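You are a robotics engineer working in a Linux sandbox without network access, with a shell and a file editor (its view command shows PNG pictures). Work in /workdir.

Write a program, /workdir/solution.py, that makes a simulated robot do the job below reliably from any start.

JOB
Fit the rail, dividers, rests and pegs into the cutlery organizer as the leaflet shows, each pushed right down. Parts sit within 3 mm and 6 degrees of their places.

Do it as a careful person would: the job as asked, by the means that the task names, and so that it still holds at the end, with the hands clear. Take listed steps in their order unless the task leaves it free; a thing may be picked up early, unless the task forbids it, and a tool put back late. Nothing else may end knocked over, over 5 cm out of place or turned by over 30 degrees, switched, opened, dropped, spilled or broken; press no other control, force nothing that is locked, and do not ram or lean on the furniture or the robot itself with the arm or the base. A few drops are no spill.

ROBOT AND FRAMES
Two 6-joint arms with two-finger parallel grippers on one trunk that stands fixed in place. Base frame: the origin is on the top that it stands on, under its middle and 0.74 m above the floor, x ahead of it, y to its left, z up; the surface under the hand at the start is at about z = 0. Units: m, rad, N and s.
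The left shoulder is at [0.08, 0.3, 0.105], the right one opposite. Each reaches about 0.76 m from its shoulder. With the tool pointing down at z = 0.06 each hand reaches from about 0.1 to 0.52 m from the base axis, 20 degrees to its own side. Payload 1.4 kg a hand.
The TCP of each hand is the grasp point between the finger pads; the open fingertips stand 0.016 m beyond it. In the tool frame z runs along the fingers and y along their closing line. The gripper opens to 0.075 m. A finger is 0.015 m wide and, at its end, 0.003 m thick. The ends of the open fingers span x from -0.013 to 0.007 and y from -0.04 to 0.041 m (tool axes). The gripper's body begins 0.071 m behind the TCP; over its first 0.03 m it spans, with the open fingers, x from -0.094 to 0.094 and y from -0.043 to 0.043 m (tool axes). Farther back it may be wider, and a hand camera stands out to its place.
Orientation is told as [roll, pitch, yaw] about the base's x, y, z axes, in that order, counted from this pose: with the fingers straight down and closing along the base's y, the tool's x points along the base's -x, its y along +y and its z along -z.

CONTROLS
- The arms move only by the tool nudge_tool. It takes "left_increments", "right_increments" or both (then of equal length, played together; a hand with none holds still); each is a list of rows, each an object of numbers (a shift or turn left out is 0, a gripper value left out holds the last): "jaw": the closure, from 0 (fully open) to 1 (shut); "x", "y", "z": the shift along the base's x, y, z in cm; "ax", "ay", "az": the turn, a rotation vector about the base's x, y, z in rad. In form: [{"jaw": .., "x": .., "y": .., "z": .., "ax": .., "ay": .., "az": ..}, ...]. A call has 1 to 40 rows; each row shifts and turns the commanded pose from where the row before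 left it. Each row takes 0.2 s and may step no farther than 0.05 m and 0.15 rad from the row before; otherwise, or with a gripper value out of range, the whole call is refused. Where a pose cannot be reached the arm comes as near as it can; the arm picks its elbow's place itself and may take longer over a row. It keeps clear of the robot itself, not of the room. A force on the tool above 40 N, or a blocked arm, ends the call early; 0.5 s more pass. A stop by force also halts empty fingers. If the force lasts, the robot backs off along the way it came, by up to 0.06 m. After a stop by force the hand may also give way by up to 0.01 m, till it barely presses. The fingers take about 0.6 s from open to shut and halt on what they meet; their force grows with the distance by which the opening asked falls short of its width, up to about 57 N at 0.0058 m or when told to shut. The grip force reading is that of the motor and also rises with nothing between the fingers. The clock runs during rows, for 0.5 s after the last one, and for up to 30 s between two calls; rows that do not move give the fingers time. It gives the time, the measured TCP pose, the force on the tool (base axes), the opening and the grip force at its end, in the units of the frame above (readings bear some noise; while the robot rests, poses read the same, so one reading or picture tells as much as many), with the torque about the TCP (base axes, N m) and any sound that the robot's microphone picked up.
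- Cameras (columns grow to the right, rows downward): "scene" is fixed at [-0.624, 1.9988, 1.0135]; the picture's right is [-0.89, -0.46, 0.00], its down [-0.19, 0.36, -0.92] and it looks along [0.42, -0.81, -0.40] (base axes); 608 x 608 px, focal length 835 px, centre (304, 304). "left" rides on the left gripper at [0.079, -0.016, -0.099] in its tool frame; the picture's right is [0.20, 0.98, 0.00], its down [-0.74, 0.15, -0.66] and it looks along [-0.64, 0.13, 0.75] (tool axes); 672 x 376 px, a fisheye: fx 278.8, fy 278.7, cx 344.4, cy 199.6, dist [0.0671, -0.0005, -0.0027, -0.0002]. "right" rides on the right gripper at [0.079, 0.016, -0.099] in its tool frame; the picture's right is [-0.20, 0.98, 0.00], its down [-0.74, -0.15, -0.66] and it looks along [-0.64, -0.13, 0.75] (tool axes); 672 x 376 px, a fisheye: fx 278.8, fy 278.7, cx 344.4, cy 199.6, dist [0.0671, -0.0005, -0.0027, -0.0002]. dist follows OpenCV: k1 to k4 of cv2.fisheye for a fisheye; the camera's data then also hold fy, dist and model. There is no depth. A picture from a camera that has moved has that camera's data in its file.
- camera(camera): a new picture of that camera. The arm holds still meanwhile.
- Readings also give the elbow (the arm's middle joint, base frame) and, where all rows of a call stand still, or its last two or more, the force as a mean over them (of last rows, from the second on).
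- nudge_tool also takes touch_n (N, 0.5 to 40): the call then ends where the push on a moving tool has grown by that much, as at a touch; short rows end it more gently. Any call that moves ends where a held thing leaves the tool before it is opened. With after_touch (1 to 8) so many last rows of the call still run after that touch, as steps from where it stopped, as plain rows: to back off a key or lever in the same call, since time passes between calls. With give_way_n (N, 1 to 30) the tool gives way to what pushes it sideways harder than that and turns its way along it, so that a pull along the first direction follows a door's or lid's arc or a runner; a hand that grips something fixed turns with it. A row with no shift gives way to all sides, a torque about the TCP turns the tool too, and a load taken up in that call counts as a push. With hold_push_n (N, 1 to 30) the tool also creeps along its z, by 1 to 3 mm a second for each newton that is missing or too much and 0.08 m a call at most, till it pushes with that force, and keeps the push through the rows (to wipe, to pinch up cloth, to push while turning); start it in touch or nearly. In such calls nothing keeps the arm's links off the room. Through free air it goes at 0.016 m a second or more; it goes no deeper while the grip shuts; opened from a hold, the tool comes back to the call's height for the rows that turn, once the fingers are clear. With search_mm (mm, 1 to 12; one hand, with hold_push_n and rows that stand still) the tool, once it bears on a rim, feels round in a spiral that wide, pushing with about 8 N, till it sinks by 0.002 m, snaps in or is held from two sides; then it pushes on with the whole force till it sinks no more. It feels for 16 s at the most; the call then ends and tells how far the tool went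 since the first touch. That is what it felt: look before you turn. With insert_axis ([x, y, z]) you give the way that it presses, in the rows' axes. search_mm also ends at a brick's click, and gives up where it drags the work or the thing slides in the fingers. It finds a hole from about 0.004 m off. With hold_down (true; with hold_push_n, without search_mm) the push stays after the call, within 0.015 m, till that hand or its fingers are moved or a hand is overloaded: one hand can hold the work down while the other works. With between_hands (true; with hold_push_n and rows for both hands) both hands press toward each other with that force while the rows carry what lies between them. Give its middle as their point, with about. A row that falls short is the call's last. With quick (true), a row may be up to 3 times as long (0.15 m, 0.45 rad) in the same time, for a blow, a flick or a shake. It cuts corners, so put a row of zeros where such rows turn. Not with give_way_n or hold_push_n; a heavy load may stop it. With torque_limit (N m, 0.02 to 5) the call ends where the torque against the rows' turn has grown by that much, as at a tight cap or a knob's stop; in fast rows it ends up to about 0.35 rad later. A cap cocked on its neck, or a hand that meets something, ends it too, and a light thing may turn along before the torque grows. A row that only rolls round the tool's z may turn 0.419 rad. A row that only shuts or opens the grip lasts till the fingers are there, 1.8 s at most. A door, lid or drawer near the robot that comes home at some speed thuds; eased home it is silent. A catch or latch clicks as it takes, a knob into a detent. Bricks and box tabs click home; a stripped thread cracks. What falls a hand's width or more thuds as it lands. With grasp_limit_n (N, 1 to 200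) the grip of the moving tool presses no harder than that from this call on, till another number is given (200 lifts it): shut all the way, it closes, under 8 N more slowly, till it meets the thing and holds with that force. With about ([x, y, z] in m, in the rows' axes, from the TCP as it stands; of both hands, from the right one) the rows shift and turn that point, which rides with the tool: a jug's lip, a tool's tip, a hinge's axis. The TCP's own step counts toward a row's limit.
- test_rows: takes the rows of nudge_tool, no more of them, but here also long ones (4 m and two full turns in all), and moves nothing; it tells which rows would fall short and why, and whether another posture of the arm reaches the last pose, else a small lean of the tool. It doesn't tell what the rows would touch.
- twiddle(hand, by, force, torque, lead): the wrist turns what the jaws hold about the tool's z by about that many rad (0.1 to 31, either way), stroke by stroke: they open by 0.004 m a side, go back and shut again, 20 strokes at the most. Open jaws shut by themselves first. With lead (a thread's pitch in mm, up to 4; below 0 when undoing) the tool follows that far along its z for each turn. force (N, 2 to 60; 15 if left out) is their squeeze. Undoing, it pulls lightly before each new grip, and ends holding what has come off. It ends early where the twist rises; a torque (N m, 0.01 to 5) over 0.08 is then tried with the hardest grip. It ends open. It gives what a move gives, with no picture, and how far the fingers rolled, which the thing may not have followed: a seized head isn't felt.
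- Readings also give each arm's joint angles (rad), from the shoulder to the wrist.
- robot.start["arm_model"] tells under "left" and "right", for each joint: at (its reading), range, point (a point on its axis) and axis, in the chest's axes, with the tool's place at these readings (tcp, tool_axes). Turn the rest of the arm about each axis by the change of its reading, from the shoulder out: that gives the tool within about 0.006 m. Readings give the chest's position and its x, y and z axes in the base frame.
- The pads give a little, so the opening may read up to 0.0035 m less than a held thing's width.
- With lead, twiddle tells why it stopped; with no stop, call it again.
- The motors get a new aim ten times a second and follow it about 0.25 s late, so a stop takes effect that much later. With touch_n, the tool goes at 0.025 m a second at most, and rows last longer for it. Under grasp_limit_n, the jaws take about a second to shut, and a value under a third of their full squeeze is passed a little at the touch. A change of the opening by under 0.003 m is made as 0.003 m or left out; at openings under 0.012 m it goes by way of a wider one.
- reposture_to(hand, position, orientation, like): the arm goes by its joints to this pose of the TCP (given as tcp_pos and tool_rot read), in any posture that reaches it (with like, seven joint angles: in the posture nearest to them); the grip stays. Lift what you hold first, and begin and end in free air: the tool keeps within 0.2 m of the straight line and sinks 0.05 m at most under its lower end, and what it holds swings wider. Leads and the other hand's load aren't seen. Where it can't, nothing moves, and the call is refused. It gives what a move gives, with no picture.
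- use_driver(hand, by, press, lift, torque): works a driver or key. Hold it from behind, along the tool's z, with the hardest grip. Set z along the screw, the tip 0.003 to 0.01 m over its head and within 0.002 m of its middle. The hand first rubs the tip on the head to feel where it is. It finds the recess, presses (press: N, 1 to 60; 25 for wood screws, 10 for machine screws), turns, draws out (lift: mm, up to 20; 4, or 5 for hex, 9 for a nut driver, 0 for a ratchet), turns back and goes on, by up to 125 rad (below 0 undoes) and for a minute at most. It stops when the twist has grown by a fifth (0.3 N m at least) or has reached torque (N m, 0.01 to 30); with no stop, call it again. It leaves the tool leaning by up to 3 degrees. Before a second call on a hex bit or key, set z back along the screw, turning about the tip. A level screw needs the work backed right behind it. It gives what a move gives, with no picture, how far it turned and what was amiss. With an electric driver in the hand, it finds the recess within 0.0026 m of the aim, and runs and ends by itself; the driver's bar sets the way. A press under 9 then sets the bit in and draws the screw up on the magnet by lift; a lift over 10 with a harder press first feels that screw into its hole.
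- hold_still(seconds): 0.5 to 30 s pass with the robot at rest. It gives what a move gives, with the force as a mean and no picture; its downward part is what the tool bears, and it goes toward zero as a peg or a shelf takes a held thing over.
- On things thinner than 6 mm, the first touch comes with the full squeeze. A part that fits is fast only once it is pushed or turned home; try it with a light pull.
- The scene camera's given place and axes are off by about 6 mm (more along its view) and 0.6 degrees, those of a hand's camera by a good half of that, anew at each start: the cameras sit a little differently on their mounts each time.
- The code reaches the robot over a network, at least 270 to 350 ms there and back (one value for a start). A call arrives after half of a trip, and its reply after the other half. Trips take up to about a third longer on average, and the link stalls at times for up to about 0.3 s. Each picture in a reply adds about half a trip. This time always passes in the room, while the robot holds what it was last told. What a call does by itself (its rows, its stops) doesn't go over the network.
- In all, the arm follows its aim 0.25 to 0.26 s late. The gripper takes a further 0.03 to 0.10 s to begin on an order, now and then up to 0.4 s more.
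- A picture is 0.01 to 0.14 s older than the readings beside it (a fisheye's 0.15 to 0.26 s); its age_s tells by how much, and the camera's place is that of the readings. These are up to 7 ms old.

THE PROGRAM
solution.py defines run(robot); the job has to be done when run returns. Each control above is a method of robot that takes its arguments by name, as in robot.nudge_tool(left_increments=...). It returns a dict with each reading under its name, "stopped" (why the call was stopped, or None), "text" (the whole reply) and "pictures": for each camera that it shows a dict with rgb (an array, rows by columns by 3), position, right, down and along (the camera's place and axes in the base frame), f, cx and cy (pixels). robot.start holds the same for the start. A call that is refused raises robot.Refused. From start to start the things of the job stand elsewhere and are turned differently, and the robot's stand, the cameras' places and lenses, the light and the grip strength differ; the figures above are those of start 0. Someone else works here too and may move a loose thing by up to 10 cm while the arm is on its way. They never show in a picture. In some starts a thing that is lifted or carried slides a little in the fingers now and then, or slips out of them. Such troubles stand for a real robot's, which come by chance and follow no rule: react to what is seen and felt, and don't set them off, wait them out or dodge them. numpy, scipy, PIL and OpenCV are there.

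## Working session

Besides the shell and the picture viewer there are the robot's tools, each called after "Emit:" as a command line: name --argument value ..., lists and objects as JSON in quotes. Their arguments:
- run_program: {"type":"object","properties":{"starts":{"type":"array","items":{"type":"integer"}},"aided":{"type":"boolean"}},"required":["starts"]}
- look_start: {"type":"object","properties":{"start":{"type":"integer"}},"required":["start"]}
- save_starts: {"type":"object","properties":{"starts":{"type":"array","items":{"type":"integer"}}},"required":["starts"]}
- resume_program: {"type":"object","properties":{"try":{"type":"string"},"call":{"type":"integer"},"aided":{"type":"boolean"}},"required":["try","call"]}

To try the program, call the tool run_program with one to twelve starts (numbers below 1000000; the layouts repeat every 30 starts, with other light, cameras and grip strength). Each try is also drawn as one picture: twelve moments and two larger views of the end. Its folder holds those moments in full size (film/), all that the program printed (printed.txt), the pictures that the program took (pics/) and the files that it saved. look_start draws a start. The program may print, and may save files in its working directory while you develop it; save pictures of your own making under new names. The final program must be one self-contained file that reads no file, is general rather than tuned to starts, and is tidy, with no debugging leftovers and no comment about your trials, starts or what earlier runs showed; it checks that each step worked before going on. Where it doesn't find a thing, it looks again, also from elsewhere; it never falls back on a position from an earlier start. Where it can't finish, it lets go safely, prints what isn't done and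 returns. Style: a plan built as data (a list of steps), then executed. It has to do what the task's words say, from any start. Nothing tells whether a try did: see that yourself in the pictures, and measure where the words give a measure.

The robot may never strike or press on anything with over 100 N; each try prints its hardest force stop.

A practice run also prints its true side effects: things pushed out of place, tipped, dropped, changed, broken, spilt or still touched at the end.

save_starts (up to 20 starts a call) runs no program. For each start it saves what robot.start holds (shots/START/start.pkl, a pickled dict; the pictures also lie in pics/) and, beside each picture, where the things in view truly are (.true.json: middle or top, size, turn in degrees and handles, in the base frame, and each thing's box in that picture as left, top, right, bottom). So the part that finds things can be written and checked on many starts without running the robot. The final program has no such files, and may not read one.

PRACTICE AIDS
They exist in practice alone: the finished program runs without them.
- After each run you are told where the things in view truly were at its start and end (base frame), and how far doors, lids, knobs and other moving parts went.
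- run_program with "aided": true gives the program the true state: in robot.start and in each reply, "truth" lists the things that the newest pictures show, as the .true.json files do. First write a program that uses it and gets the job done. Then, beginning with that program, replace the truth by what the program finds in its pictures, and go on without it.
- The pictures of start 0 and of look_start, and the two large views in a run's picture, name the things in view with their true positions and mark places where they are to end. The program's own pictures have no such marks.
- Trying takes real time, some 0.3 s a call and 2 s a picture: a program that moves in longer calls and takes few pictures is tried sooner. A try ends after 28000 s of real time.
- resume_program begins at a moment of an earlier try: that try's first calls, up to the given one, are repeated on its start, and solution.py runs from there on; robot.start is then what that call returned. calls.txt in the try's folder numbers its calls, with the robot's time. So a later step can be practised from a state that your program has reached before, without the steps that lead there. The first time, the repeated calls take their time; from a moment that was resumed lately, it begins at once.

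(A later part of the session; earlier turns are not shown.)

```bash
cd /workdir && cat src/i_job.py
```

```text
# ---------------------------------------------------------------- the job

Step = collections.namedtuple("Step", "name shape x y yaw")

# The leaflet's steps: what goes where in the organizer (mm, degrees).
PLAN = ([Step("cross rail", RAIL, 0, RAIL_Y, 0)]
        + [Step(f"long divider {k}", LONG_DIVIDER, x, 0, 90) for k, x in enumerate(SLOTS[:3], 1)]
        + [Step(f"short divider {k}", SHORT_DIVIDER, x, RAIL_Y + 25.5, 90) for k, x in enumerate(SLOTS[3:], 1)]
        + [Step(f"rest {k}", REST, x, y, 0) for k, (x, y) in enumerate(REST_HOLES, 1)]
        + [Step(f"peg {k}", PEG, *GRID[hole], 0)
           for k, hole in enumerate(((0, 1), (0, 2), (1, 0), (1, 3), (2, 0), (2, 3)), 1)])

MOVES_PER_STEP = 30
RESISTANCE = 7.0
TIPPING = 0.011  # the wrist gives this far when one end of a plate meets something
MOST_JAMS = 16
HOVER = 5 * MM
SAG = 2 * MM


def ends_of(shape):
    """The two ends of a part's lower edge; for a round part, the middle of its foot twice."""
    reach = shape.high[0] * (len(shape.turns) < 3)
    return np.array([(-reach, 0, 0), (reach, 0, 0)])


def misfit(part, frame):
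    """The offsets of the part's ends from where they'd be at this pose, along the base's axes."""
    return carry(part.frame, ends_of(part.shape)) - carry(frame, ends_of(part.shape))


class Search:
    """Guesses at how far sight is off at a narrow spot: lengthwise, sideways and in sway. Each jam rules some out."""

    def __init__(self, shape, random):
        self.pinned, self.lever = shape in PINNED, shape.high[0]
        self.errors = random.standard_t(4, (1500, 3)) * (0.9, 0.8, 0 if self.pinned else 0.6) * MM
        self.weights, self.offset = np.ones(len(self.errors)), np.zeros(3)

    def chances(self, offset):
        """The chance of each of the two ends to pass at this offset, by each guess."""
        x, y, sway = ((self.errors + offset) / MM).T
        return 1 / (1 + ((x / 1.1) ** 2 + (np.array([y - sway, y + sway]) / (1.1 if self.pinned else 0.8)) ** 2) ** 2)

    def jammed(self, offsets, ends):
        """Take in that one of these ends didn't pass at these offsets, and choose the next try."""
        offset = np.array([*offsets[:, :2].mean(0), 0 if self.pinned else (offsets[1, 1] - offsets[0, 1]) / 2])
        self.weights *= 1 - 0.9 * self.chances(offset)[ends].min(0)
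        self.offset = max(-self.errors[:300], key=lambda trial: self.chances(trial).min(0) @ self.weights)

    @property
    def frame(self):
        return flat(*self.offset[:2], self.offset[2] / self.lever)


class Job:
    """Carries out the plan, part by part.

    `leg` is the carry under way, `venture` the hand and tool pose last tried, `lost` what has to be looked for.
    """

    def __init__(self, robot):
        self.bench = Bench(robot)
        self.room, self.planner = self.bench.room, Planner(self.bench)
        self.fitted, self.lost, self.leg, self.venture = {}, [], None, None

    # Small moves near the work.

    @staticmethod
    def stages(hand, start, end):
        """Heights from start to end, one to a row; a loaded hand goes slowly, so as to keep to its line."""
        return np.linspace(start, end, 2 + int(abs(end - start) / ((2 if hand.load else 4) * MM)))[1:]

    def glide(self, hand, goal):
        """Move straight up or down to a pose, after the short way sideways."""
        hand.creep([shift(z=z) @ goal for z in self.stages(hand, hand.tool.frame[2, 3] - goal[2, 3], 0)])

    def settle(self, hand, goal, tolerance):
        """Glide to a pose and correct by the readings, till the load or the tool is this near or meets something."""
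        points = carry(hand.load.own, ends_of(hand.load.shape)) if hand.load else np.zeros((1, 3))
        for _ in range(4):
            self.glide(hand, goal)
            if norm(hand.force) > RESISTANCE or (hand.load and self.room.gap_now(hand) < 1 * MM):
                return
            hand.trim_aim()
            offsets = (carry(hand.tool.frame, points) - carry(goal, points)) * (1, 1, 0.5)
            if np.linalg.norm(offsets, axis=1).max() < tolerance:
                return

    def rise(self, hand, height):
        """Move the aim straight to this height over the tool, or as far as the arm can."""
        aim = hand.true_pose(hand.aim)
        heights = self.stages(hand, 0, hand.tool.frame[2, 3] + height - aim[2, 3])
        path = hand.solve(np.array([shift(z=z) for z in heights]) @ aim)
        hand.play(list(itertools.takewhile(hand.reaches, path)), pace=0.3, pause=1)

    def arrive(self, hand, goal, heights, jaw=None):
        """Travel to the greatest of these heights above a tool pose that the arm reaches with ease."""
        self.venture, self.bench.felt = (hand, goal), False
        options = hand.solve(np.array([shift(z=height) for height in heights]) @ goal)
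        self.room.travel(hand, options[np.flatnonzero(hand.slack(options) > 0.04).max(initial=0)], jaw)

    # Picking up.

    def hover(self, leg):
        """Bring the open fingers over the part, by sight, and give the tool's pose for the grip."""
        part, hand, bench = leg.part, leg.hand, self.bench
        self.arrive(hand, part.frame @ leg.grip.tool, leg.places[ORIGIN].rise + np.arange(4) * 4 * MM, leg.grip.width + 2 * PLAY)
        for _ in range(4):
            view = bench.picture(hand)
            bench.see_ground(view, part.parent)
            upsets = [stirred(part.shape, part.frame, tumbled, 4, 4) for tumbled in sorted({False, not part.parent})]
            if not bench.see(view, part, *upsets, least=0.3 if part.parent else 0.45):
                raise Lost(part)
            goal = part.frame @ leg.grip.tool
            if norm((goal - hand.tool.frame)[:2, 3]) < 6 * MM:
                return goal
            self.glide(hand, shift(z=leg.places[ORIGIN].rise) @ goal)
        raise Trouble(f"the hand doesn't come to rest over the {part.name}")

    def pick(self, leg):
        part, hand, grip, fixture = leg.part, leg.hand, leg.grip, leg.part.parent
        goal = self.hover(leg)
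        self.settle(hand, goal, 1.2 * MM)
        if hand.tool.frame[2, 3] > goal[2, 3] + 5 * MM:
            raise Trouble(f"the fingers don't get round the {part.name}")
        hand.play(jaw=0)
        if not -4 * MM < hand.opening - grip.width < 2 * MM:
            hand.play(jaw=grip.width + 2 * PLAY)
            raise Lost(part)
        view = self.bench.picture(hand)
        if fixture:
            self.bench.see(view, fixture)
        offset = twist(inverse(hand.tool.frame) @ part.frame @ grip.tool) * (0, 1, 0, 1, 0, 1)
        doubt = spread((0.3, 0.5, 0.25), (0.7, 0.25, 0.7), grip.tool) * (1 if fixture else 4)
        part.put(hand.tool, untwist(offset) @ inverse(grip.tool), doubt)
        hand.load, self.leg = part, leg
        self.bench.see(view, part)
        self.rise(hand, leg.places[ORIGIN].rise)
        self.see_load(self.bench.picture(hand))
        slid = twist(part.own @ grip.tool)
        if norm(slid[3:]) > 10 * MM or norm(slid[:3]) > 15 * DEG:
            leg.to_go[:] += 2 * LEG_COST * (np.arange(len(leg.places)) != ORIGIN)

    def check_load(self, hand):
        """Make sure that the fingers still hold their part."""
        if hand.load and hand.opening < self.leg.grip.width - 4.5 * MM:
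            part, hand.load, self.leg = hand.load, None, None
            part.put(None, part.frame, SNUG)
            raise Lost(part)

    def see_load(self, view):
        self.check_load(view.hand)
        self.bench.see_load(view)

    # Setting down.

    def watch(self, hand, place):
        """Take a picture of the part over its place, and give its offsets from there."""
        view = self.bench.picture(hand)
        self.bench.see_ground(view, place.fixture)
        self.see_load(view)
        return misfit(hand.load, place.frame)

    def aim(self, hand, place, height):
        """Bring the part to this height above its place, and line it up by sight."""
        for _ in range(5):
            offsets = self.watch(hand, place)
            aside, low = np.linalg.norm(offsets[:, :2], axis=1).max(), offsets[:, 2].min()
            if max(aside, 0.4 * abs(offsets[:, 2] - height).max()) < (2.5 if place.fixture else 6) * MM:
                return
            over = shift(z=max(height, low) if aside > 8 * MM else height) @ place.frame
            self.settle(hand, over @ inverse(hand.load.own), 1.5 * MM)

    def thread(self, hand, place, search, gate, bottom):
        """Lower the part step by step from over a gate; if it meets something, gives its offsets and the ends that did."""
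        part, pinned = hand.load, place.shape in PINNED
        self.aim(hand, place, gate + HOVER)
        goal = place.frame @ search.frame @ inverse(part.own)
        self.settle(hand, shift(z=gate + HOVER) @ goal, 0.7 * MM)
        level_lag = hand.lag()[1]
        offsets = misfit(part, place.frame) @ place.frame[:3, :3]
        for height in np.append(np.arange(gate + 2 * MM, bottom + 1 * MM, -3 * MM), bottom):
            if hand.force[2] > RESISTANCE:
                break
            self.glide(hand, shift(z=height) @ goal)
            tipped = 0 if pinned or height < 8 * MM else (hand.lag()[1] - level_lag) * part.own[1, 1]
            if abs(tipped) > TIPPING or hand.force[2] > RESISTANCE:
                return offsets, [int(tipped < 0)] if abs(tipped) > TIPPING else [0, 1]
            offsets = misfit(part, place.frame) @ place.frame[:3, :3]
        return (offsets, [0, 1]) if hand.force[2] > RESISTANCE else None

    def insert(self, hand, place):
        """Thread the part through the place's gates and push it home."""
        gates = place.gates or [4 * MM]
        searches = {gate: Search(place.shape, self.bench.random) for gate in gates}
        gate, jams = gates[0], 0
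        while jams < MOST_JAMS:
            lower = [other for other in gates if other < gate]
            jam = self.thread(hand, place, searches[gate], gate, lower[0] + HOVER if lower else -14 * MM)
            if lower and not jam:
                gate = lower[0]
                continue
            if not place.gates:
                return self.rise(hand, 1 * MM)
            heights = self.watch(hand, place)[:, 2]
            if heights.max() < (3.5 if place.shape in PINNED else 10) * MM:
                return self.rise(hand, 1 * MM)
            gate, jams = min(gates, key=lambda other: abs(other - heights.max() - SAG)), jams + 1
            excess = heights.max() - gate
            misjudged = jam and place.shape in PINNED and 1.5 * MM < abs(excess) < 12 * MM
            if misjudged:
                self.bench.feel_load(hand.view, excess)
                heights -= excess
            if jam and not (misjudged and jams < 3):
                searches[gate].jammed(*jam)
            gate = gate if jams % 5 else gates[0]
            self.rise(hand, gate + HOVER - heights.min())
        self.leg.to_go[SEAT] += LEG_COST * (place.fixture is self.bench.tray)
        raise Trouble(f"the {hand.load.name} won't go in")

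    def release(self, hand, place):
        """Let go of the part, and check that it stays."""
        part, width = hand.load, self.leg.grip.width
        held = part.frame
        hand.play(jaw=width + 2 * PLAY)
        hand.load = self.leg = None
        if place.fixture:
            part.put(place.fixture, place.local, PLAY_IN_SEAT[part.shape])
        else:
            rest = flat(*held[:2, 3], yaw_of(held @ inverse(place.local))) @ shift(*-place.local[:2, 3]) @ place.local
            part.put(None, rest, spread((0.2, 0.2, 1.5), (1.5, 1.5, 0.2), level(rest)))
        self.rise(hand, CLEAR)
        view = self.bench.picture(hand)
        self.bench.see_ground(view, place.fixture, strict=False)
        if not self.bench.see(view, part, least=0.35):
            raise Lost(part)

    def put(self, leg):
        """Take the held part to the best place that is left for it."""
        place = self.planner.destination(leg)
        self.arrive(leg.hand, place.frame @ inverse(leg.part.own), place.rise + np.arange(7) * 4 * MM)
        self.insert(leg.hand, place)
        self.release(leg.hand, place)

    # The steps.

    def back_off(self):
        """Lift the hands out of whatever they are close to."""
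        for hand in self.bench.hands:
            for _ in range(3):
                if self.room.gap_now(hand) < 6 * MM:
                    self.rise(hand, CLEAR / 2)

    def seat(self, step):
        return Place(step.shape, self.bench.tray, flat(step.x * MM, step.y * MM, step.yaw * DEG, FLOOR * MM))

    def fit(self, step):
        """Bring a part to the step's seat, dealing with whatever goes wrong on the way."""
        spare = [thing for thing in self.bench.things if thing.shape is step.shape and thing not in self.fitted.values()]
        seat, origins, trouble = self.seat(step), [], None
        for _ in range(MOVES_PER_STEP):
            try:
                for hand in self.bench.hands:
                    self.check_load(hand)
                if trouble:
                    self.back_off()
                trouble = None
                if self.lost:
                    self.bench.find(self.lost[-1], [seat] + origins)
                    self.lost.pop()
                elif self.leg:
                    self.put(self.leg)
                elif any(map(seat.holds, spare)):
                    self.fitted[step] = next(filter(seat.holds, spare))
                    return
                else:
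                    origins = [Place(part.shape, part.parent, part.own) for part in spare]
                    leg = self.planner.plan(spare, seat)
                    self.pick(leg)
                    spare = [leg.part]
            except Trouble as error:
                trouble = error
                if self.venture:
                    self.planner.failures[self.venture[0]].append(self.venture[1])
                    self.venture = None
                if isinstance(error, Lost) and error.thing not in self.lost:
                    self.lost.append(error.thing)
        raise Trouble(f"{step.name}: {trouble or 'it takes too many moves'}")

    def inspect(self):
        """Look the organizer over, and take back the steps whose parts no picture shows in their seats."""
        doubtful = dict(self.fitted)
        for _ in range(4):
            if doubtful:
                view = self.bench.look(np.array([carry(part.frame, part.shape.high * UP) for part in doubtful.values()]), 0.22,
                                       skip=doubtful.values())
                self.bench.see_ground(view, self.bench.tray, strict=False)
                doubtful = {step: part for step, part in doubtful.items() if not self.bench.see(view, part, least=0.4)}
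        for step in doubtful:
            del self.fitted[step]
        return list(doubtful.items())

    def wind_up(self):
        """Set down what is still held, and take the hands clear."""
        for _ in range(5):
            with contextlib.suppress(Trouble):
                for hand in self.bench.hands:
                    self.check_load(hand)
                self.back_off()
                if self.leg:
                    self.leg.to_go[SEAT] = np.inf
                    self.put(self.leg)
                for hand in self.bench.hands:
                    self.room.travel(hand, hand.home)
                return
        if self.leg:
            with contextlib.suppress(Trouble):
                self.leg.hand.nudge([{"z": -1.0}] * 30, touch_n=6)
            with contextlib.suppress(Trouble):
                self.leg.hand.play(jaw=self.leg.grip.width + 2 * PLAY)
                self.rise(self.leg.hand, 2 * CLEAR)

    def do(self, plan):
        try:
            self.lost = self.bench.survey()
            for step in plan:
                self.fit(step)
            for step, part in self.inspect():
                self.lost.append(part)
                self.fit(step)
        except Trouble as trouble:
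            print(f"Stopped, because {trouble}.")
        self.wind_up()
        undone = [step.name for step in plan if step not in self.fitted]
        print("Not done: " + ", ".join(undone) if undone else "All parts are fitted.")


def run(robot):
    Job(robot).do(PLAN)
```

```bash
cd /workdir && cat dev/trace.py dev/mk.sh dev/ed.py && cat dev/c0.py dev/c1.py dev/c4.py && ls runs | tail -30 && ls
```

```text
# ---- development trace (not part of the final program)
import pickle, time, traceback
np.set_printoptions(precision=1,suppress=True,linewidth=200)
LOG=[]; MOVES=[]; STATE=dict(bench=None,calls=0,t=0,truth=None)
OUT=open('trace.txt','w')
def say(*a): print('[%d t%.0f p%d]'%(STATE['calls'],STATE['t'],len(LOG)-1),*a,flush=True,file=OUT)
class Spy:
    def __init__(s,r): s.r=r; s.start=r.start; s.Refused=r.Refused; STATE['truth']=r.start.get('truth')
    def __getattr__(s,n):
        f=getattr(s.r,n)
        def g(**k):
            STATE['calls']+=1; o=f(**k); STATE['t']=o.get('time',STATE['t']); STATE['truth']=o.get('truth',STATE['truth'])
            if o.get('stopped') or 'sound' in o.get('text','') or 'out of reach' in o.get('text',''): say('STOP/SOUND',o.get('stopped'),[l for l in o['text'].split('\n') if not l.startswith(('left_','right_','chest','time'))][:4])
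            return o
        return g
def snap(b,h): return dict(mount=h.camera.own,cam=h.camera.frame,things=[(t.name,t.frame) for t in b.things])
_picture=Bench.picture
def picture(s,h,reply=None):
    v=_picture(s,h,reply); STATE['bench']=s
    LOG.append(dict(hand=h.name,jpg=cv2.imencode('.png',v.rgb.astype(np.uint8))[1],data=dict(f=v.focal[0],fy=v.focal[1],cx=v.centre[0],cy=v.centre[1],dist=v.dist,position=v.given[:3,3],right=v.given[:3,0],down=v.given[:3,1],along=v.given[:3,2]),opening=h.opening,joints=h.joints,truth=STATE['truth'],fits=[],call=STATE['calls'],load=s.things.index(h.load) if h.load else None,**snap(s,h)))
    v.entry=LOG[-1]; return v
Bench.picture=picture
_fit=Bench.fit
def fit(s,v,t,upset=0):
    f=_fit(s,v,t,upset); f.view=v; f.guess=s.belief.relation(v.hand.camera,t)[0]
    v.entry['fits'].append(dict(thing=s.things.index(t),guess=f.guess,frame=f.frame,doubt=f.news[1],support=f.support,count=f.count,cost=f.cost,wide=np.ndim(upset)>0,parents=[s.things.index(u.parent) if u.parent in s.things else None for u in s.things],**snap(s,v.hand))); return f
Bench.fit=fit
_accept=Bench.accept
def accept(s,t,f,least):
    ok=_accept(s,t,f,least); d=twist(inverse(f.guess)@f.frame)
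    say('   fit %s %.2f n%d c%.0f'%(t.name,f.support,f.count,f.cost),np.r_[d[3:]*1000,np.degrees(d[:3])],'WIDE' if np.ndim(f.upset) else '','' if ok else 'REJECT')
    f.view.entry.update(snap(s,f.view.hand)); return ok
Bench.accept=accept
_play=Hand.play
def play(s,path=(),**k):
    before=s.joints
    try: _play(s,path,**k)
    finally: MOVES.append(dict(hand=s.name,before=before,path=np.array(path),aim=s.aim,joints=s.joints,force=s.force,opening=s.opening,call=STATE['calls'],load=s.load.name if s.load else None))
Hand.play=play
def traced(cls,name,fmt=lambda *a,**k:''):
    f=getattr(cls,name)
    def g(s,*a,**k):
        say(name,fmt(*a,**k))
        try: return f(s,*a,**k)
        except Trouble as e: say('TROUBLE in',name,e); raise
    setattr(cls,name,g)
traced(Bench,'find_fixture',lambda t,h:'%s %s'%(t.name,h[:2,3]*1000)); traced(Bench,'find_part',lambda t:'%s %s'%(t.name,t.frame[:3,3]*1000)); traced(Bench,'examine',lambda t,n:n*1000)
_fp=Bench.footprint
def fp(s,v,t):
    r=_fp(s,v,t); say('   footprint %s %.2f'%(t.name,r[0]),r[1][:2,3]*1000,'%.0f'%(yaw_of(r[1])/DEG)); return r
Bench.footprint=fp
def off(h,place): return (misfit(h.load,place.frame)@place.frame[:3,:3]*1000).ravel()
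traced(Job,'fit',lambda st:'=========== '+st.name)
traced(Job,'pick',lambda l:'%s %s cost %.1f at %s tool %s tilt %.2f'%(l.part.name,l.hand.name,l.cost,l.part.frame[:3,3]*1000,l.grip.tool[:3,3]*1000,math.acos(-l.grip.tool[2,2])))
traced(Job,'insert',lambda h,p:'%s %s'%(p.fixture.name if p.fixture else None,p.frame[:3,3]*1000))
def after(cls,name,fmt):
    f=getattr(cls,name)
    def g(s,*a,**k):
        r=f(s,*a,**k); say(name,fmt(s,r,*a,**k)); return r
    setattr(cls,name,g)
after(Job,'watch',lambda s,r,h,p:'%s F%s w%.1f'%(off(h,p),h.force,h.opening*1000))
after(Job,'thread',lambda s,r,h,p,se,g,b:'gate %.0f try %s read %s F%s lag %.0f %s'%(g*1000,se.offset*1000,off(h,p),h.force,h.lag()[1]*1000,'met %s %s'%(r[0].ravel()*1000,r[1]) if r else 'free'))
traced(Bench,'feel_load',lambda v,e:'FEEL %.1f'%(e*1000))
traced(Search,'jammed',lambda o,e:'JAM')
after(Job,'pick',lambda s,r,l:'done, slid %s w%.1f'%(twist(l.part.own@l.grip.tool)*[57,57,57,1000,1000,1000],l.hand.opening*1000))
after(Planner,'destination',lambda s,r,l:'%s %s'%(r.fixture.name if r.fixture else None,r.frame[:3,3]*1000))
after(Bench,'examine',lambda s,r,t,p:'-> %s %s %s tilt %.0f'%(r,t.parent and t.parent.name,t.frame[:3,3]*1000,math.acos(min(1,t.frame[2,2]))/DEG))
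after(Job,'inspect',lambda s,r:[a.name for a,b in r]); traced(Job,'inspect'); traced(Job,'put'); traced(Bench,'find',lambda t,p:t.name); traced(Job,'back_off'); traced(Planner,'plan')
_back=Job.back_off
def back(s):
    STATE['troubles']=STATE.get('troubles',0)+1
    if STATE['troubles']>LIMIT: raise RuntimeError('development limit')
    _back(s)
Job.back_off=back; LIMIT=10
def dump():
    pickle.dump(LOG,open('log.pkl','wb')); pickle.dump(MOVES,open('moves.pkl','wb'))
    for t in STATE['bench'].things: say('END',t.name,(carry(t.frame,(t.shape.low+t.shape.high)/2)*1000),'yaw %.1f tilt %.1f'%(yaw_of(t.frame)/DEG,math.acos(min(1,t.frame[2,2]))/DEG))
    print('cpu %.0f'%time.process_time(),'pictures',len(LOG),'troubles',STATE.get('troubles',1)-1,'jams',open('trace.txt').read().count('JAM'))
_run=run
NAMES={RAIL:'cross rail',LONG_DIVIDER:'long divider',SHORT_DIVIDER:'short divider',PEG:'dish peg',REST:'cutlery rest'}
def judge(robot):
    T=robot.camera(camera='scene').get('truth')
    if not T: return
    T=T+[u for e in LOG[-3:] for u in e['truth']]
    pickle.dump(T,open('end.pkl','wb'))
    t=[t for t in T if t['name']=='cutlery organizer'][0]; F=inverse(flat(*t['centre'][:2],t['yaw']*DEG)); bad=[]; worst=[0,0]
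    for st in PLAN:
        C=[(norm(carry(F,u['centre'])[:2]*1000-(st.x,st.y)),u) for u in T if u['name']==NAMES[st.shape]]
        if not C: bad.append(st.name+'?'); continue
        d,u=min(C,key=lambda c:c[0]); a=0 if st.shape is PEG else abs((u['yaw']-t['yaw']-st.yaw+90)%180-90); z=u['centre'][2]*1000-{PEG:43,REST:25}.get(st.shape,37)
        if d>3 or a>5 or abs(z)>1.5: bad.append('%s(%.0f,%.0f,%.0f)'%(st.name,d,a,z))
        else: worst=np.maximum(worst,(d,a))
    print('JUDGE','OK' if not bad else 'BAD '+' '.join(bad[:4])+' n%d'%len(bad),worst)
def run(robot):
    try:
        try: _run(Spy(robot))
        finally: judge(robot)
    except Exception as e: say(traceback.format_exc()); print('CRASH',repr(e))
    finally: dump()
#!/bin/bash
# usage: dev/mk.sh [experiment.py]
cd /workdir; cat src/*.py $1 > solution.py; python3 -m py_compile solution.py && wc -l solution.py
def sub(f,a,b,n=1):
    f='/workdir/'+f; s=open(f).read(); assert a in s,(f,a); open(f,'w').write(s.replace(a,b,n))
def span(f,a,b,new):
    f='/workdir/'+f; s=open(f).read(); i=s.index(a); j=s.index(b,i+1) if b else len(s); open(f,'w').write(s[:i]+new+s[j:])
# collect carries: pictures of held parts with the true centre in the camera frame
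from show import *
def tf(t): return flat(*t['centre'][:2],t['yaw']*DEG)
def mid_of(n):
    sh=SH[n]; return np.array([0,0,(sh.high[2]-0.01)/2]) if n in('rest','peg') else (sh.low+sh.high)/2
out=[]
for d in sorted(glob.glob('/workdir/runs/02[356]_start*/log.pkl')):
    run=d.split('/')[-2]
    if run in ('026_start53','026_start54','026_start57','026_start77'): continue
    L=pickle.load(open(d,'rb'))
    for i in range(1,len(L)):
        k=L[i]['load']
        if k is None or L[i-1]['load'] is not None: continue
        n=L[i]['things'][k][0]; seq=[]
        for e in L[i-1:i+3]:
            if seq and e['load']!=k: break
            fs=[f for f in e['fits'] if f['thing']==k]
            if not fs: break
            f=fs[0]; tr=[t for t in e['truth'] if t['name']=='cutlery organizer']; true=None
            if tr and any(g['thing']==0 and g['support']>0.55 for g in e['fits']) and len(seq)>1:
                X=e['things'][0][1]@inverse(tf(tr[0])); b=carry(e['things'][k][1],mid_of(n))
                cs=[carry(X,t['centre']) for t in e['truth'] if n.split()[-1] in t['name']]
                if cs:
                    c=min(cs,key=lambda c:norm(c-b))
                    if norm(c-b)<0.02 and norm(b[:2]-X[:2,:2]@tr[0]['centre'][:2]-X[:2,3])<0.2: true=carry(inverse(e['cam']),c)
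            seq.append(dict(jpg=e['jpg'],data=e['data'],mount=f['mount'],opening=e['opening'],guess=f['guess'],doubt=f['doubt'],up=inverse(f['cam'])[:3,2],screens=[(m,inverse(f['cam'])@g) for j,(m,g) in enumerate(f['things']) if j!=k],true=true))
        if sum(s['true'] is not None for s in seq)>=2: out.append(dict(run=run,i=i-1,name=n,mid=mid_of(n),seq=seq))
import collections; print(collections.Counter(c['name'] for c in out))
for j in (0,1): pickle.dump(out[j::2],open(f'/tmp/carries{j}.pkl','wb'))
# replay of the held-part estimate; usage: c1.py half variant mode; stores all hypotheses' fits for the picture after the carry
from show import *
import lib
half,variant,mode=sys.argv[1:4]
C=pickle.load(open(f'/tmp/carries{half}.pkl','rb')); rng=np.random.default_rng(int(half)); res=[]
H=[(0,4,0.5,0.5),(0,3,1.5,6),(6,3,0.7,2.5),(13,4,1,4)]
for c in C:
    kick=rng.standard_normal(3)
    sh=SH[c['name']]; F=c['seq'][0]['guess']; P=c['seq'][0]['doubt']
    true=np.mean([s['true'] for s in c['seq'] if s['true'] is not None],0)
    for j,s in enumerate(c['seq'][:3]):
        p=pic(s); T=inverse(s['mount']); scr=[(SH[m],g) for m,g in s['screens']]
        way=T[:3,:3].T@unit(T[:3,2]-s['up']); A=T@turn(y=math.atan2(way[0],way[2]))
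        if mode=='slide' and j==2: F=A@shift(0.7*kick[0]*MM,0,-(6.5+1.8*kick[1])*MM)@turn(y=kick[2]*2.5*DEG)@inverse(A)@F
        def fit(up=0,lead=0):
            G=A@shift(z=lead*MM)@inverse(A)@F
            D=P+adjoint(G)@GRAIN@adjoint(G).T+up; f=lib.fit_model(p,[(sh,I4)],G,D,s['up'],scr); f.D=D; f.up=up; return f
        best=fit()
        if j==2:
            fits=[best]+[fit(spread((0,deg,0),(mx,0,mz),A),lead) for lead,deg,mx,mz in H]
            res.append((c['run'],c['i'],c['name'],[(f.support,f.count,f.cost,f.merit,twist(inverse(A)@f.frame@inverse(F)@A)*([57.3]*3+[1000]*3),A[:3,:3].T@(carry(f.frame,c['mid'])-true)*1000) for f in fits]))
        elif best.count>PLAIN and best.support>=0.45 and best.cost<=40:
            step=twist(best.frame@inverse(F)); F=untwist(P@np.linalg.solve(best.D,step))@F
            P=P-P@np.linalg.solve(np.eye(6)+best.information@best.D,best.information)@P; P=(P+P.T)/2
pickle.dump(res,open(f'/tmp/res_{variant}_{mode}_{half}.pkl','wb'))
import pickle,numpy as np,sys
np.set_printoptions(precision=1,suppress=True,linewidth=200)
R={m:sum((pickle.load(open('/tmp/res_a_%s_%d.pkl'%(m,h),'rb')) for h in (0,1)),[]) for m in('none','slide')}
def policy(fits,use,m0,m1,minslide):
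    best=0
    for k in use:
        s,n,c,me,d,e=fits[k]; b=fits[best]
        if (b[0]<0.85 or b[2]>12) and n>50 and me>max(b[3]+((m0+m1/n) if best==0 or k==1 else 0.0),0.4) and (k==1 or d[5]>minslide): best=k
    return best
for name in ('rest','peg','rail','long divider','short divider'):
    print(name)
    for use,m0,m1,ms in (((1,2),0.025,5.5,-99),((1,2),0.12,5.5,-99),((1,3,4),0.025,5.5,3),((3,4),0.025,5.5,3),((3,4),0.01,3,3),((3,4),0.0,0,3)):
        out=''
        for m in R:
            S=[r for r in R[m] if r[2]==name and r[3][0][1]>50]; B=[policy(r[3],use,m0,m1,ms) for r in S]; E=np.array([r[3][b][5] for r,b in zip(S,B)])
            out+=' | n%3d wide %3d x>2 %2d z>3 %2d rms %s'%(len(S),sum(b>0 for b in B),(abs(E[:,0])>2).sum(),(abs(E[:,2])>3).sum(),np.sqrt((E**2).mean(0)))
        print('  %-10s %.3f %.1f'%(use,m0,m1),out)
023_start38
023_start39
023_start40
023_start43
023_start44
023_start45
023_start46
023_start47
023_start48
023_start49
024_start40
024_start45
024_start47
024_start48
025_start17
025_start40
025_start47
025_start52
026_start31
026_start50
026_start51
026_start52
026_start53
026_start54
026_start55
026_start56
026_start57
026_start58
026_start59
026_start77
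__pycache__
dev
pics
runs
shots
solution.py
src
src_018
src_023
src_v1
start0
```

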